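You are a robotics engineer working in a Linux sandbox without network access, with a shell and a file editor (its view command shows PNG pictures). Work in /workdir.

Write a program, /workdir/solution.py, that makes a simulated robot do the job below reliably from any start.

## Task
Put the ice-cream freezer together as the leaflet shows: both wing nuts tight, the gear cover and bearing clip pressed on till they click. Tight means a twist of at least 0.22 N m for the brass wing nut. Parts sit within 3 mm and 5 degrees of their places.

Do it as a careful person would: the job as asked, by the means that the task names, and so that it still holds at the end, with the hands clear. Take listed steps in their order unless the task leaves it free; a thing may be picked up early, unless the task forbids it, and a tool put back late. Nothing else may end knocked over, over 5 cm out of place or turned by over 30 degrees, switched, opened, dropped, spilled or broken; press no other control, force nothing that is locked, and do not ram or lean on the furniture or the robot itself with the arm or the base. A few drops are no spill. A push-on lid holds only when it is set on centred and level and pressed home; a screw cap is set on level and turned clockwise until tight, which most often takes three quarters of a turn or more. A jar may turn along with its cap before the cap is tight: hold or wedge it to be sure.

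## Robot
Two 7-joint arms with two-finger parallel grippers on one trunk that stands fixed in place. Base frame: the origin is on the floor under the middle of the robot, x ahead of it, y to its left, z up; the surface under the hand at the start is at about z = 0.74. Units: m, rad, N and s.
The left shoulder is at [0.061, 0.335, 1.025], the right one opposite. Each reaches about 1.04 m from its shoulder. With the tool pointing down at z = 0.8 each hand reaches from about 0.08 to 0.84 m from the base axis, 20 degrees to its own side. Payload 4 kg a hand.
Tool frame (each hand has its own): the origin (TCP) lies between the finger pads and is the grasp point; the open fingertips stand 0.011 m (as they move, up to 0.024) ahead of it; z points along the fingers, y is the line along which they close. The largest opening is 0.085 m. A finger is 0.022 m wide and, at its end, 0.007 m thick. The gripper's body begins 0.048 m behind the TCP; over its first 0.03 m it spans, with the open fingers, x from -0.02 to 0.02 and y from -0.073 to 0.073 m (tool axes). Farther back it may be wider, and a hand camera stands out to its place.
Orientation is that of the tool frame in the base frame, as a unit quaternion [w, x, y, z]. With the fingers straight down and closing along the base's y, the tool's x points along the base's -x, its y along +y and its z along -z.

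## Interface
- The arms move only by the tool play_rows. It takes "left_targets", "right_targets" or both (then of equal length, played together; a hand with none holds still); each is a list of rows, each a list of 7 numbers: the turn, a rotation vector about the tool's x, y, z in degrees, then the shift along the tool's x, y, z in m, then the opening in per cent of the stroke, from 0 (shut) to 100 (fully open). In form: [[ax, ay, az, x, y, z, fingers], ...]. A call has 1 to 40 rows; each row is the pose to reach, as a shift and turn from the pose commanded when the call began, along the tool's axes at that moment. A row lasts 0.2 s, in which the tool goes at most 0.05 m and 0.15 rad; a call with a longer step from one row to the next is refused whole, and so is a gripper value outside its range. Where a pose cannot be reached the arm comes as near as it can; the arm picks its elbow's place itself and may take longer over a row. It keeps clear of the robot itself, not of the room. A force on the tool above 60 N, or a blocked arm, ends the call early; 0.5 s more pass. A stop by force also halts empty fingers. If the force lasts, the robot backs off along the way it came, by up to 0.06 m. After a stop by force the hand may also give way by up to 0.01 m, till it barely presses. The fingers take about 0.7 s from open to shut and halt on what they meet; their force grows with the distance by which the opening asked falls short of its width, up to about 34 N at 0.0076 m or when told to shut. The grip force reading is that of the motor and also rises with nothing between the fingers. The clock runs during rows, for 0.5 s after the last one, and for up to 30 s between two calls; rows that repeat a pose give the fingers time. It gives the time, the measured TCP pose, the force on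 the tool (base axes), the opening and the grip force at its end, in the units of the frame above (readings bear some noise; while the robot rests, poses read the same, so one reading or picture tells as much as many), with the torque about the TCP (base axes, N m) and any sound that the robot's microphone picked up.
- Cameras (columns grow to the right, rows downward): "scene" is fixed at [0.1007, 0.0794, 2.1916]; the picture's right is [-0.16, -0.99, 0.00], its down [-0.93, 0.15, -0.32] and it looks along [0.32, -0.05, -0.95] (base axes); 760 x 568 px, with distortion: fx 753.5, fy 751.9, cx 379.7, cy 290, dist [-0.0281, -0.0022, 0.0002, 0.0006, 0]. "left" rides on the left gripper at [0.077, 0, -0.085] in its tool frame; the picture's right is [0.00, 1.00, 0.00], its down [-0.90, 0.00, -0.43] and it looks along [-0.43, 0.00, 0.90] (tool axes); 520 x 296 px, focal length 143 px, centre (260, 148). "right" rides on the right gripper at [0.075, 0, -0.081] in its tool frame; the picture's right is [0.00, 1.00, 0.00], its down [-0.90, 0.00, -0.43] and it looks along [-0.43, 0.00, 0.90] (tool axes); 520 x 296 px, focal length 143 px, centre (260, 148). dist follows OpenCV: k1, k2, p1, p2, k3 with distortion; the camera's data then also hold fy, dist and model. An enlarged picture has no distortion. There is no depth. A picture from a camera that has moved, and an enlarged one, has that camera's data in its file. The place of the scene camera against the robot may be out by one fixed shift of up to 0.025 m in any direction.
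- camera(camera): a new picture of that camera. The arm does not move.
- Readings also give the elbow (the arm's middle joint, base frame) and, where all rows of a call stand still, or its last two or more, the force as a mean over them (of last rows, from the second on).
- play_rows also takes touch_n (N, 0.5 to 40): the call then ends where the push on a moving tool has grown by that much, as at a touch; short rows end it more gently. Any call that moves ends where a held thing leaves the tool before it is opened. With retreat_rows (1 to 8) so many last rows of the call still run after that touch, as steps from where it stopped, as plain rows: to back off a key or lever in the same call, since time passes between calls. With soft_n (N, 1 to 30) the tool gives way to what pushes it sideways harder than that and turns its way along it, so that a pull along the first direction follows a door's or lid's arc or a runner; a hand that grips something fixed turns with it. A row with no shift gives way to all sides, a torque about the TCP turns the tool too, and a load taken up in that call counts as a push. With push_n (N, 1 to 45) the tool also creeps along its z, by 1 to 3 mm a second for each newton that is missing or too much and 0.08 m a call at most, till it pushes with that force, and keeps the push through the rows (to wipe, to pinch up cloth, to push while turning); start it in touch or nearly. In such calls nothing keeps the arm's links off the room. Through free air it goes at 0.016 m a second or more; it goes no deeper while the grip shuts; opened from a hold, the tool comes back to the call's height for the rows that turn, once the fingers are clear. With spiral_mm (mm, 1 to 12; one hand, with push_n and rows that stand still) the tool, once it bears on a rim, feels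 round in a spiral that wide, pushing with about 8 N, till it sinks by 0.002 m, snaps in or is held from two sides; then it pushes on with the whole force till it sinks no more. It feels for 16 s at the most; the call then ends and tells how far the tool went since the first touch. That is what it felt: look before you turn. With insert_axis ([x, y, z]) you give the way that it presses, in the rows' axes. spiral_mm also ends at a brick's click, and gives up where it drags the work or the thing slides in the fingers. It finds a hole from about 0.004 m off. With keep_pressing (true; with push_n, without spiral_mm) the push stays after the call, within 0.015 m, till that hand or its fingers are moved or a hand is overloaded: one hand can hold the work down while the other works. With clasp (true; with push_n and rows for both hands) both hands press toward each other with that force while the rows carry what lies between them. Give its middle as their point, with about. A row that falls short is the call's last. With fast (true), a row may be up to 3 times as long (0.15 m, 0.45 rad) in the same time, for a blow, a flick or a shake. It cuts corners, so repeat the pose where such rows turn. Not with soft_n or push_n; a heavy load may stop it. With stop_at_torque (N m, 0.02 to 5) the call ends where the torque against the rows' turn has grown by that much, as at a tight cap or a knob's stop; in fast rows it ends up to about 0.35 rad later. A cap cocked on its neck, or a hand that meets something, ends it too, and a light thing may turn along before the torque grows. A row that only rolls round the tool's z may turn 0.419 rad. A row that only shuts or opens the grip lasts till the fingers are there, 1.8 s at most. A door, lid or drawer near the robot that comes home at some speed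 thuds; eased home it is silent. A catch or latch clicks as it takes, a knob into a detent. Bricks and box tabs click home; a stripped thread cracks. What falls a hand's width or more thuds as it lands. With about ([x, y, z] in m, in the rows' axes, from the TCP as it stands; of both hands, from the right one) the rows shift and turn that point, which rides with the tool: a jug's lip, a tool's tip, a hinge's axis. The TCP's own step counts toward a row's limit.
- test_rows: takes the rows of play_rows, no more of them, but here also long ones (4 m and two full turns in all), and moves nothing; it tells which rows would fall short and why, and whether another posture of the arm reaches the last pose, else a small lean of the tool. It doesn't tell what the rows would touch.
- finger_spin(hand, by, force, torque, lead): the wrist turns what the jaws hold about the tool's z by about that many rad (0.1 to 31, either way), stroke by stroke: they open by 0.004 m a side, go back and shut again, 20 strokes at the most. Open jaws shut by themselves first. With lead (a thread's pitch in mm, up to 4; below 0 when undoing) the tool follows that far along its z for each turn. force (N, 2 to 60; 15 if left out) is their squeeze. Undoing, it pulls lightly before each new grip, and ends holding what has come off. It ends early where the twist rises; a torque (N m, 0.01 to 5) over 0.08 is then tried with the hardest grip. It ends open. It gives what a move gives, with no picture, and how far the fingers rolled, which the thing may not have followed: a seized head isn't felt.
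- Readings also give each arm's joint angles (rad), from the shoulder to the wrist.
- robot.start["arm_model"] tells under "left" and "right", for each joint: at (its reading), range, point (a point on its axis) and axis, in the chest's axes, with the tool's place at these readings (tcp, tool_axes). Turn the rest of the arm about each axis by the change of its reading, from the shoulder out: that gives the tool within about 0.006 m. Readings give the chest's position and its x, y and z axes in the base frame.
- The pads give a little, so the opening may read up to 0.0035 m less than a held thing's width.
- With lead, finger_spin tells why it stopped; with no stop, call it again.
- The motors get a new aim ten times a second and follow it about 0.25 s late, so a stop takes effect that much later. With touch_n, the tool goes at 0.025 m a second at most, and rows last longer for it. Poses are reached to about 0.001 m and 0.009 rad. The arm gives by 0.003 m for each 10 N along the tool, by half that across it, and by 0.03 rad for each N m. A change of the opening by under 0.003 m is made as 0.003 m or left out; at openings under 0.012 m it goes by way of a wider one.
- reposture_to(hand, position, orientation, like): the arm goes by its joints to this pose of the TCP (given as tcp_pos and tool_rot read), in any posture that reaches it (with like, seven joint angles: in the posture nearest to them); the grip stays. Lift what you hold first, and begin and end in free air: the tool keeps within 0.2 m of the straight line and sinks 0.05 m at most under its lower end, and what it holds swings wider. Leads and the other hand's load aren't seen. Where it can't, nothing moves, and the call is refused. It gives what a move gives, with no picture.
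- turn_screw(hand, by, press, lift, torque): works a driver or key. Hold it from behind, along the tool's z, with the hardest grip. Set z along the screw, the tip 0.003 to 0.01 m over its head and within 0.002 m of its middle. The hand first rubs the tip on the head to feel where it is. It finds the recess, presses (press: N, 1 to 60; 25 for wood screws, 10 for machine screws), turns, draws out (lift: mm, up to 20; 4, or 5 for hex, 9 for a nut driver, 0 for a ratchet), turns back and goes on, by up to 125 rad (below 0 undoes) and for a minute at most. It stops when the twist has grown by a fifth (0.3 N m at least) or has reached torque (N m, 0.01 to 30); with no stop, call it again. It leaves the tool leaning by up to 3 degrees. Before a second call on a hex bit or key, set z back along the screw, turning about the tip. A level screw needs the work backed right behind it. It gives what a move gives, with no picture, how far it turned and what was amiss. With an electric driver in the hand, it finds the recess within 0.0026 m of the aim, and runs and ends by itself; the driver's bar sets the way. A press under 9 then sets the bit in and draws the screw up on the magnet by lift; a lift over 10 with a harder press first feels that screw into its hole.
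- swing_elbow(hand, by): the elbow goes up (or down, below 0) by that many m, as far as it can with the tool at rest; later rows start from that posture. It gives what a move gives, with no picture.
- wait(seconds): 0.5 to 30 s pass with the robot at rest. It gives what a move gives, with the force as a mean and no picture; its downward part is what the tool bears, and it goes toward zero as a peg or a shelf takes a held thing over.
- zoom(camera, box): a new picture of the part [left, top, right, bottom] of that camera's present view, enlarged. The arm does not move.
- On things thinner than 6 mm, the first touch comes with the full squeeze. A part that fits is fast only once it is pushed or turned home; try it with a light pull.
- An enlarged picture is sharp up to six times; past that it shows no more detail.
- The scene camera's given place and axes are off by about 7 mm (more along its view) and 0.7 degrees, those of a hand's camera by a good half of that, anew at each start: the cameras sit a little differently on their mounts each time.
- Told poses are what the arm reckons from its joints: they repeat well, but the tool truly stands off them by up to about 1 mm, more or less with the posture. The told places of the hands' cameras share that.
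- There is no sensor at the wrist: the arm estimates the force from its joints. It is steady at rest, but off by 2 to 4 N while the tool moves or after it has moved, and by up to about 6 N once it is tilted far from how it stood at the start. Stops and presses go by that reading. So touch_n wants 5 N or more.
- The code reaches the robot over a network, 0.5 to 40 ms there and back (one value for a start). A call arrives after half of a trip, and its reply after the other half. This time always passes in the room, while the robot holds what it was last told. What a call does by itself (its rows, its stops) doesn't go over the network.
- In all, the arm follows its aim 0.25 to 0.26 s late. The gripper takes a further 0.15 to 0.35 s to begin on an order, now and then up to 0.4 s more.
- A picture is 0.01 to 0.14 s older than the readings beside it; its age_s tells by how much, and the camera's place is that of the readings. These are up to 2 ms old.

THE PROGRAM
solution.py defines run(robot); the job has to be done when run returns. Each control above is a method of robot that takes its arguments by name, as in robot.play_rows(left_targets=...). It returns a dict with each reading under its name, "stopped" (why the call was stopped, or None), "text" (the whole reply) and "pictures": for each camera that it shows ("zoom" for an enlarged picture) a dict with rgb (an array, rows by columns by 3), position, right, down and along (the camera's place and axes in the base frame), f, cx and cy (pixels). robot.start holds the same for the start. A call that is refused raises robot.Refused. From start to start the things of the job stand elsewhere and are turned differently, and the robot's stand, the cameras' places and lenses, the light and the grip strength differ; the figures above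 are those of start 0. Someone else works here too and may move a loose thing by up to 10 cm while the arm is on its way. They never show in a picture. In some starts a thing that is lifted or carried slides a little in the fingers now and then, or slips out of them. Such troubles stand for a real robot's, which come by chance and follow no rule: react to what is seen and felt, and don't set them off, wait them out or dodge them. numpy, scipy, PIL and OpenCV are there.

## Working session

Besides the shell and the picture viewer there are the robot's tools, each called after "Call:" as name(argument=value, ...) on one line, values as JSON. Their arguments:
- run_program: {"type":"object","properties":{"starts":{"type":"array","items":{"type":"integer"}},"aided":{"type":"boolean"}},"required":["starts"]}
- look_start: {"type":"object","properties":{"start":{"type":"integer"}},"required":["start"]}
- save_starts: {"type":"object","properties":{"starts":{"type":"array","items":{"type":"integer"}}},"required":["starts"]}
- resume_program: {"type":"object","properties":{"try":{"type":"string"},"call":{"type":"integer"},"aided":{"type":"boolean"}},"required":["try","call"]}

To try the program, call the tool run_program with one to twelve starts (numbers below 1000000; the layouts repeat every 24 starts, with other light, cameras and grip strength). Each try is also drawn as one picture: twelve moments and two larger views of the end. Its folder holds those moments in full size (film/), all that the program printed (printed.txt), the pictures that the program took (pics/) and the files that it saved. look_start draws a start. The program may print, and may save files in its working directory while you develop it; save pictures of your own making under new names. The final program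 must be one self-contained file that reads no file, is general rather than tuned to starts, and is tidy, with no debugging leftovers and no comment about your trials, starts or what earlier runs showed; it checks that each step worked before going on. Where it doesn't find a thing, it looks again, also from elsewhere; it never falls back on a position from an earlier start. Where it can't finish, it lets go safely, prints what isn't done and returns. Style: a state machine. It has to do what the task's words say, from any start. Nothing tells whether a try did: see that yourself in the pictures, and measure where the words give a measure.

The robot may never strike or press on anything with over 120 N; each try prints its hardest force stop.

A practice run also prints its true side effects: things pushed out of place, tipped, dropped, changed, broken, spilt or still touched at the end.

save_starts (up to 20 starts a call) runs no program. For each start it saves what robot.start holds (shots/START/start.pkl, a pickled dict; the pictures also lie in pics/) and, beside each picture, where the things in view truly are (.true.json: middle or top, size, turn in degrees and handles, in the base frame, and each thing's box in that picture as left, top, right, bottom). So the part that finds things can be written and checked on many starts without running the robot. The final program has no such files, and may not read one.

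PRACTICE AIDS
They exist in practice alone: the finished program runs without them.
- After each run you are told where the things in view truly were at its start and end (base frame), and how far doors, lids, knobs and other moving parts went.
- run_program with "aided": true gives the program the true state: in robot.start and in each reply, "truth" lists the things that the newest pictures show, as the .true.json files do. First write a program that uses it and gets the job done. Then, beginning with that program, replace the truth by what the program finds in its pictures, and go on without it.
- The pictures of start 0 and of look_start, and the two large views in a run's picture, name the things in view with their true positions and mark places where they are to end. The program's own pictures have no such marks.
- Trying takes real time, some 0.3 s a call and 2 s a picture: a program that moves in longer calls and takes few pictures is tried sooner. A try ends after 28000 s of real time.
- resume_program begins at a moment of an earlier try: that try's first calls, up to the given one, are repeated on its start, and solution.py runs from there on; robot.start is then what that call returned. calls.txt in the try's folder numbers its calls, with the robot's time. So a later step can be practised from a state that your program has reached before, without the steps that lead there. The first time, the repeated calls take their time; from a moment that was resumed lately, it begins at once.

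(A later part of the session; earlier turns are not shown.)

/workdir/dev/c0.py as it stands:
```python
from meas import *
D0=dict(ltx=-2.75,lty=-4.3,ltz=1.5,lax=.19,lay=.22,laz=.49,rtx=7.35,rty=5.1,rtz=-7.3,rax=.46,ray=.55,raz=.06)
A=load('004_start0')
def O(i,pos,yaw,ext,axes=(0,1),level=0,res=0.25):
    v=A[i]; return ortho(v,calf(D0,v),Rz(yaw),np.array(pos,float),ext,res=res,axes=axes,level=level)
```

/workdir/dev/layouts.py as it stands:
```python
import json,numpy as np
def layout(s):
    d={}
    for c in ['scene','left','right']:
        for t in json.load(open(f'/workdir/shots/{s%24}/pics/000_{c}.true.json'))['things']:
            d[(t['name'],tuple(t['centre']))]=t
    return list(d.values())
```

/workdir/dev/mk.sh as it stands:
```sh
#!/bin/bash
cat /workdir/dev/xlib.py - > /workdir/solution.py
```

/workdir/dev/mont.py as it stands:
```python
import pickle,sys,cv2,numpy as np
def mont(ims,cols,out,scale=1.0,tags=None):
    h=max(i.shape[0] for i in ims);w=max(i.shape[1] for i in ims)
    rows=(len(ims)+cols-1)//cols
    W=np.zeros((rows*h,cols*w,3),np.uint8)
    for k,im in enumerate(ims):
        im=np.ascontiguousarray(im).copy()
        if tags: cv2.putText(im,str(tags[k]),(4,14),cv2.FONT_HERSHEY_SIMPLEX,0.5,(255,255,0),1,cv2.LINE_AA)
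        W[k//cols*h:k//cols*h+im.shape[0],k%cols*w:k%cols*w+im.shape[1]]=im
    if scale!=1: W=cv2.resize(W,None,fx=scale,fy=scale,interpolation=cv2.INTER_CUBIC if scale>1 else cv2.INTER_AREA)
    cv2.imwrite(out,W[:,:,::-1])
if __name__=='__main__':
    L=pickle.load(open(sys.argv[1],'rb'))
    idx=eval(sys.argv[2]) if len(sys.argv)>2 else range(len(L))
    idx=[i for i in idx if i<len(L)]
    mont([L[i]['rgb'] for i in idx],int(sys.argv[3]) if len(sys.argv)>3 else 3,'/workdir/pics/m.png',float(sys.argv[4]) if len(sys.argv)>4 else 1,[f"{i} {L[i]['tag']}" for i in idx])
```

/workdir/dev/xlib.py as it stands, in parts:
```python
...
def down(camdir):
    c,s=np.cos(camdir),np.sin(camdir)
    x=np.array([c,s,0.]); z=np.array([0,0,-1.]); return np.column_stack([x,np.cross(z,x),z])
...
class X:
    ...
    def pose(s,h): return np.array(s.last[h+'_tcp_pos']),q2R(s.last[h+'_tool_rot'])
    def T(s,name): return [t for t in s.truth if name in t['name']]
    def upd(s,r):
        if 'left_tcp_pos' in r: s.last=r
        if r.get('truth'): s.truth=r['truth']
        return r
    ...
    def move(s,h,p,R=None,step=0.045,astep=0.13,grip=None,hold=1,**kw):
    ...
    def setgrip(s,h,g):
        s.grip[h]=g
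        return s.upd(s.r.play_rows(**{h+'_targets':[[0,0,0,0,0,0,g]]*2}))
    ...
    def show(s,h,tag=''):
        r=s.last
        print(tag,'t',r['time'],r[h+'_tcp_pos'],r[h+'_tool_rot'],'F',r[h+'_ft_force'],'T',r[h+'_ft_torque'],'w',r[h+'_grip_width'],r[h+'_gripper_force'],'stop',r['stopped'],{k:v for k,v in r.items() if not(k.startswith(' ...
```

View /workdir/pics/m.png

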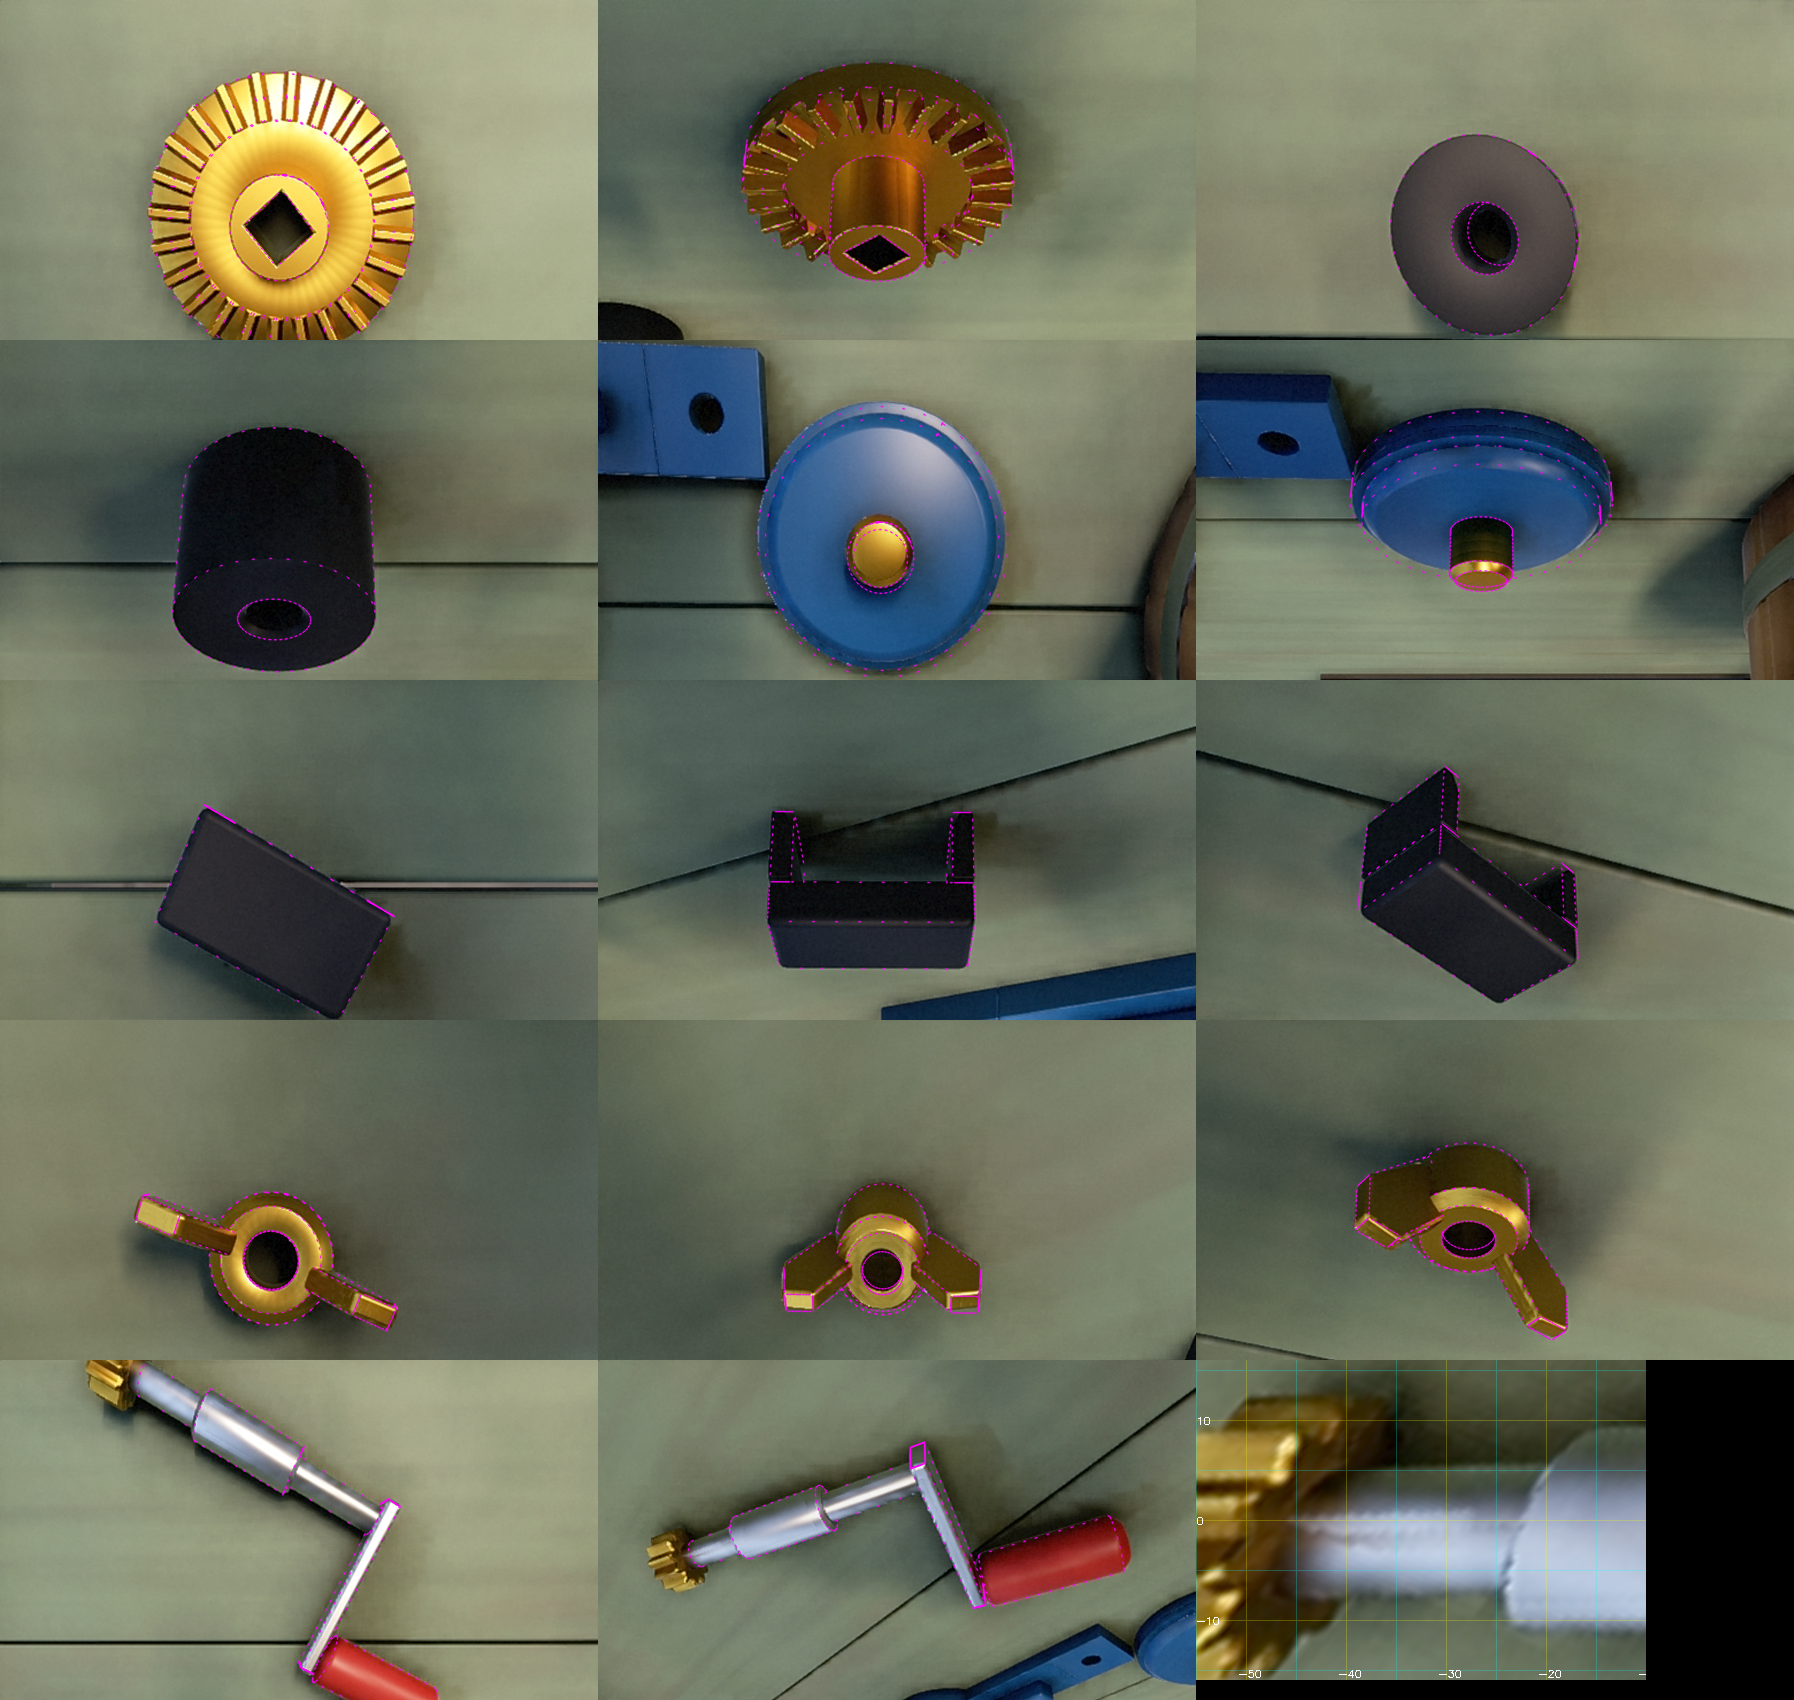

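```bash
cd /workdir
cd dev; cat > plotlay.py <<'EOF'
from layouts import *
import cv2,sys
from mont import mont
def plot(s):
    im=np.full((300,600,3),235,np.uint8); k=470
    P=lambda x,y:(int(300-y*k),int(290-(x-0.36)*k))
    for sy in(0.33,-0.33): cv2.circle(im,P(0.06,sy),int(0.70*k),(170,170,255),1)
    for t in layout(s):
        c=t['centre']; a=np.radians(t['yaw']); n=t['name'].split()[-1]; u=np.array([np.cos(a),np.sin(a)]); v=np.array([-u[1],u[0]]); c=np.array(c[:2])
        L=lambda p,q,col,w: cv2.line(im,P(*p),P(*q),col,w)
        if n=='tub': cv2.circle(im,P(*c),int(0.088*k),(200,120,40),-1); L(c-0.116*u,c+0.116*u,(90,90,90),5); L(c,c+0.176*v,(255,0,0),1)
        elif n=='frame': o=c-0.037*v; L(o-0.114*u,o+0.114*u,(0,60,200),12); L(o,o+0.106*v,(0,60,200),8); cv2.circle(im,P(*o),15,(0,60,200),-1)
        elif n=='crank': u=np.array([np.cos(a+0.37),np.sin(a+0.37)]); v=np.array([-u[1],u[0]]); L(c+0.027*u+0.08*v,c+0.027*u-0.025*v,(200,0,0),5); L(c-0.027*u-0.025*v,c-0.027*u-0.08*v,(200,0,0),9)
        else: cv2.circle(im,P(*c),int(t['size'][0]/2*k),(60,60,60),1); cv2.putText(im,n[:4],P(*c),0,0.4,(0,0,0),1)
    return im
S=eval(sys.argv[1]); mont([plot(s) for s in S],3,'/workdir/pics/m.png',1,S)
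EOF
python3 plotlay.py "[0,2,7,12,15,22,16,20,23]"; cd ..; dev/mk.sh <<'EOF'
def run(robot):
    x=X(robot)
    x.move('right',[0.35,-0.45,1.08],hold=0)
    h='left'; c=np.array([0.67,0.03,0.853])
    def G(c,a): return c+0.083*np.array([np.cos(a),np.sin(a),0]),down(a+np.pi/2)
    a=np.radians(150)
    g,R=G(c,a)
    x.move(h,g+[0,0,0.12],R,grip=35); x.move(h,g,R,hold=3); x.show(h,'pre'); x.setgrip(h,0); x.show(h,'grip')
    for k in range(1,5):
        x.move(h,g+[0,0,0.012*k],R,hold=4,step=0.004); x.show(h,'lift'); x.upd(robot.camera(camera='scene')); t=x.T('tub')[0]; print(t['centre'],t['tilt'],t['yaw'])
    x.move(h,g+[0,0,0.004],R,hold=1,step=0.004)
    for k in range(1,7):
        g,R=G(c+np.array([-0.06,0,0.004*6/k])*k/6,a+np.radians(10*k)); x.move(h,g,R,step=0.005,astep=0.04,hold=0)
    x.show(h,'turned')
    x.move(h,g-[0,0,0.004],R); x.setgrip(h,35); x.move(h,x.pose(h)[0]+[0,0,0.15])
EOF
```

```text
(no output)
```

View /workdir/pics/m.png

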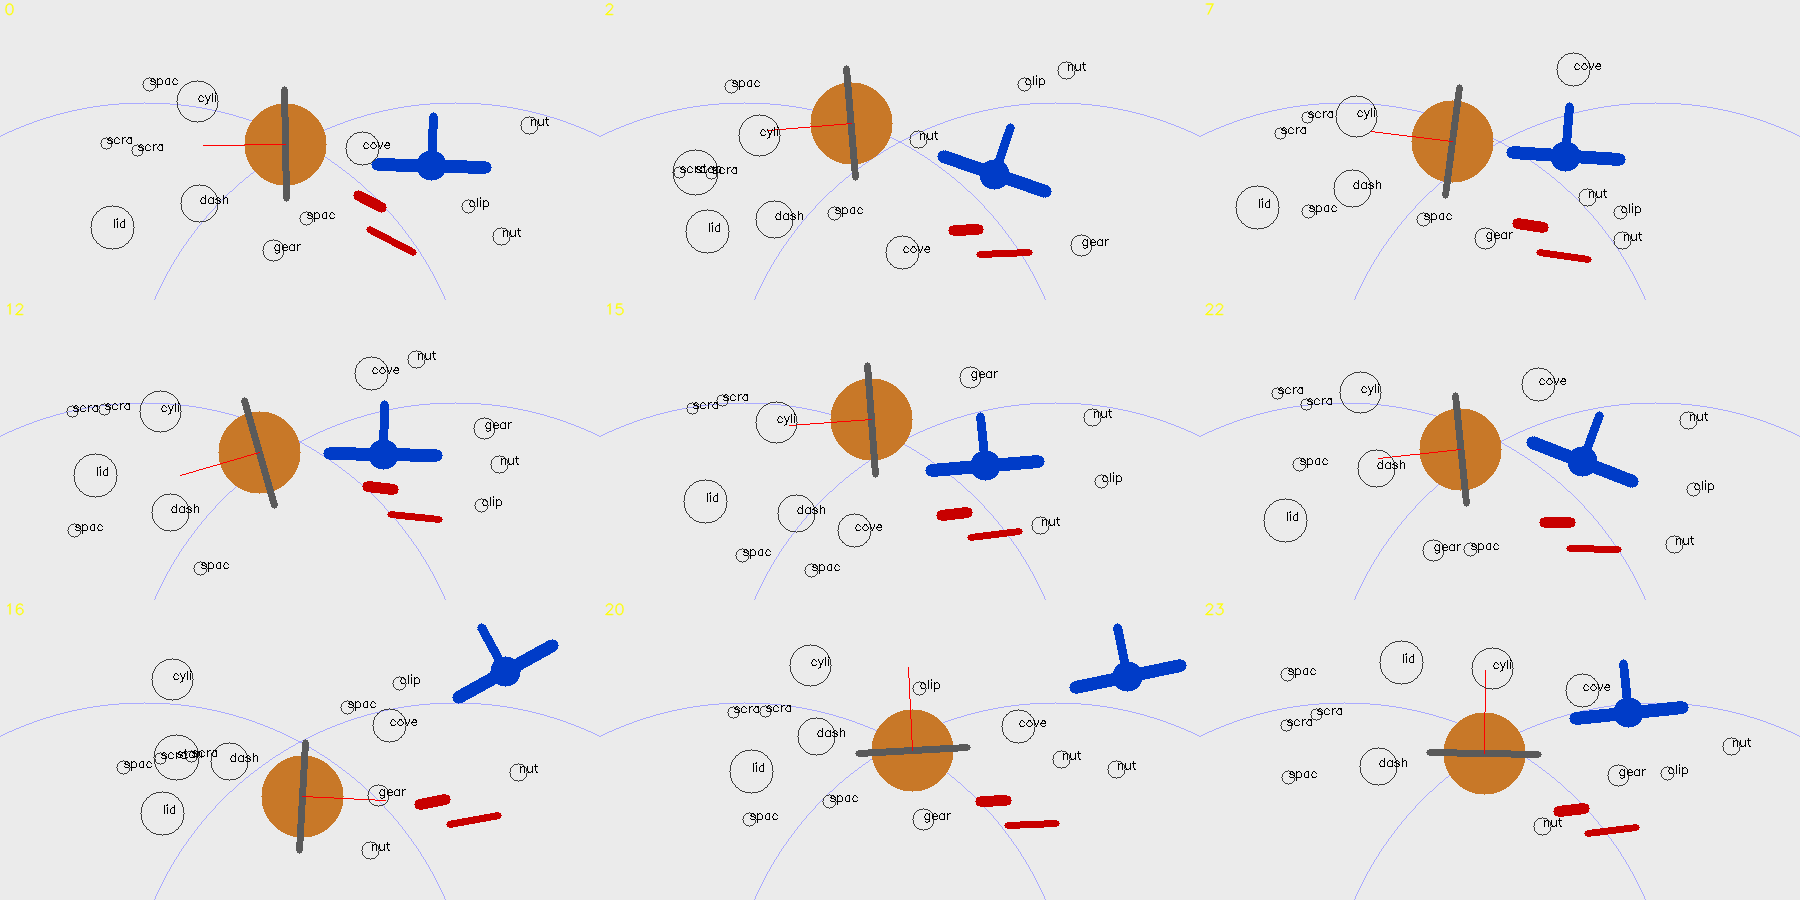

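Call:
run_program(starts=[0], aided=true)

```text
start 0: the program ran to its end; ended at 34 s after 22 calls; force stops 0; side effects: none; picture: runs/006_start0/film.png
truly, at the start (base frame, m): wooden freezer tub middle [0.67, 0.03, 0.827], turned 1.0 degrees; cream cylinder middle [0.762, 0.218, 0.802], turned 106.0 degrees; dasher middle [0.544, 0.213, 0.82], turned -73.0 degrees; white scraper middle [0.656, 0.346, 0.804], turned -103.0 degrees; white scraper middle [0.672, 0.412, 0.804], turned 77.0 degrees; cylinder lid middle [0.492, 0.398, 0.749], turned -170.0 degrees; blue gear frame middle [0.661, -0.281, 0.76], turned -92.0 degrees; black spacer middle [0.513, -0.013, 0.753], turned 69.0 degrees; black spacer middle [0.797, 0.32, 0.753], turned -106.0 degrees; brass crown gear middle [0.445, 0.057, 0.751], turned -50.0 degrees; freezer crank middle [0.5, -0.183, 0.751], turned 131.0 degrees; brass wing nut middle [0.709, -0.488, 0.751], turned -36.0 degrees; brass wing nut middle [0.474, -0.428, 0.751], turned 68.0 degrees; blue gear cover middle [0.66, -0.134, 0.754], turned -77.0 degrees; black bearing clip middle [0.538, -0.358, 0.75], turned 62.0 degrees
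truly, at the end (base frame, m): wooden freezer tub middle [0.609, 0.024, 0.827], turned 59.0 degrees; cream cylinder middle [0.762, 0.218, 0.802], turned 106.0 degrees; dasher middle [0.544, 0.213, 0.82], turned -73.0 degrees; white scraper middle [0.656, 0.346, 0.804], turned -103.0 degrees; white scraper middle [0.672, 0.412, 0.804], turned 77.0 degrees; cylinder lid middle [0.492, 0.398, 0.749], turned -170.0 degrees; blue gear frame middle [0.661, -0.281, 0.76], turned -92.0 degrees; black spacer middle [0.513, -0.013, 0.753], turned 69.0 degrees; black spacer middle [0.797, 0.32, 0.753], turned -106.0 degrees; brass crown gear middle [0.445, 0.057, 0.751], turned -50.0 degrees; freezer crank middle [0.5, -0.183, 0.751], turned 131.0 degrees; brass wing nut middle [0.709, -0.488, 0.751], turned -36.0 degrees; brass wing nut middle [0.474, -0.428, 0.751], turned 68.0 degrees; blue gear cover middle [0.66, -0.134, 0.754], turned -77.0 degrees; black bearing clip middle [0.538, -0.358, 0.75], turned 62.0 degrees; leaflet middle [0.955, -0.025, 0.873], turned -90.0 degrees
pre t 6.3 [0.5984, 0.0713, 0.8534] [0.0, -0.5, 0.866, 0.001] F [-0.4, -1.6, -0.6] T [0.2, 0.09, 0.02] w 0.0297 0.0 stop None {}
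grip t 8.4 [0.5992, 0.0711, 0.8538] [0.01, -0.498, 0.867, -0.013] F [0.3, -2.2, 0.2] T [-0.4, -0.83, -0.05] w 0.0112 33.5 stop None {}
lift t 10.3 [0.5985, 0.0719, 0.8625] [-0.002, -0.501, 0.866, 0.004] F [1.4, -0.9, -2.8] T [-0.54, -0.78, 0.04] w 0.0109 33.6 stop None {}
[0.668, 0.032, 0.832] 3 2.0
lift t 12.6 [0.5967, 0.0721, 0.8744] [-0.012, -0.501, 0.865, 0.018] F [-0.4, 1.0, -11.3] T [0.13, 0.58, 0.08] w 0.0109 33.9 stop None {}
[0.665, 0.033, 0.838] 7 2.0
lift t 15.5 [0.599, 0.0709, 0.8938] [0.004, -0.501, 0.866, -0.01] F [0.2, 0.9, -9.9] T [0.14, 0.66, -0.02] w 0.0109 33.8 stop None {}
[0.669, 0.031, 0.863] 3 2.0
lift t 17.3 [0.5984, 0.0713, 0.9007] [0.002, -0.501, 0.866, 0.0] F [0.3, 1.5, -9.4] T [0.05, 0.66, -0.01] w 0.0109 33.8 stop None {}
[0.668, 0.032, 0.868] 4 2.0
turned t 29.7 [0.5381, -0.0116, 0.8569] [0.0, 0.866, -0.501, -0.004] F [2.6, -2.0, -1.2] T [0.45, -1.06, -0.55] w 0.0129 33.0 stop None {}
```

```bash
cd /workdir && ls -la . dev runs shots/0 && wc -l dev/*.py
```

```text
.:
total 40
drwxr-xr-x  7 agent agent 4096 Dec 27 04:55 .
drwxr-xr-x 22 root  root  4096 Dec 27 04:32 ..
drwxr-xr-x  2 agent agent 4096 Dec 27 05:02 dev
drwxr-xr-x  2 agent agent 4096 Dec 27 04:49 pics
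drwxr-xr-x  8 agent agent 4096 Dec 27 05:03 runs
drwxr-xr-x 26 agent agent 4096 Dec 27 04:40 shots
-rw-r--r--  1 agent agent 4714 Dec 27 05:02 solution.py
drwxr-xr-x  3 agent agent 4096 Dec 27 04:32 start0

dev:
total 76
drwxr-xr-x 2 agent agent 4096 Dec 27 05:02 .
drwxr-xr-x 7 agent agent 4096 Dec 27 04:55 ..
-rw-r--r-- 1 agent agent  301 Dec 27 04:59 c0.py
-rw-r--r-- 1 agent agent 2216 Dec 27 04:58 cal3.pkl
-rw-r--r-- 1 agent agent  256 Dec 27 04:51 layouts.py
-rw-r--r-- 1 agent agent 9257 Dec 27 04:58 meas.py
-rwxr-xr-x 1 agent agent   62 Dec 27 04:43 mk.sh
-rw-r--r-- 1 agent agent  980 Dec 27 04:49 mont.py
-rw-r--r-- 1 agent agent 1168 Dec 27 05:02 plotlay.py
-rw-r--r-- 1 agent agent 1275 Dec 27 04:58 t1.py
-rw-r--r-- 1 agent agent  705 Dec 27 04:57 t2.py
-rw-r--r-- 1 agent agent  309 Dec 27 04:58 t3.py
-rw-r--r-- 1 agent agent 2633 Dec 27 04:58 t4.py
-rw-r--r-- 1 agent agent  756 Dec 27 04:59 t5.py
-rw-r--r-- 1 agent agent 4038 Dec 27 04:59 t6.py
-rw-r--r-- 1 agent agent 2363 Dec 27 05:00 t7.py
-rw-r--r-- 1 agent agent 3884 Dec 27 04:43 xlib.py

runs:
total 32
drwxr-xr-x 8 agent agent 4096 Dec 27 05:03 .
drwxr-xr-x 7 agent agent 4096 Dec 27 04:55 ..
drwxr-xr-x 4 agent agent 4096 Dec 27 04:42 003_start0
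drwxr-xr-x 4 agent agent 4096 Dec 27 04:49 004_start0
drwxr-xr-x 4 agent agent 4096 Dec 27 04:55 005_start0
drwxr-xr-x 4 agent agent 4096 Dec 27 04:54 005_start1
drwxr-xr-x 4 agent agent 4096 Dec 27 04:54 005_start10
drwxr-xr-x 4 agent agent 4096 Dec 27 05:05 006_start0

shots/0:
total 2184
drwxr-xr-x  3 agent agent    4096 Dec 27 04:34 .
drwxr-xr-x 26 agent agent    4096 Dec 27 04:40 ..
drwxr-xr-x  2 agent agent    4096 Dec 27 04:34 pics
-rw-r--r--  1 agent agent 2223350 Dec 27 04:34 start.pkl
    5 dev/c0.py
    7 dev/layouts.py
  150 dev/meas.py
   16 dev/mont.py
   16 dev/plotlay.py
   19 dev/t1.py
   11 dev/t2.py
    8 dev/t3.py
   40 dev/t4.py
    9 dev/t5.py
   42 dev/t6.py
   25 dev/t7.py
   69 dev/xlib.py
  417 total
```

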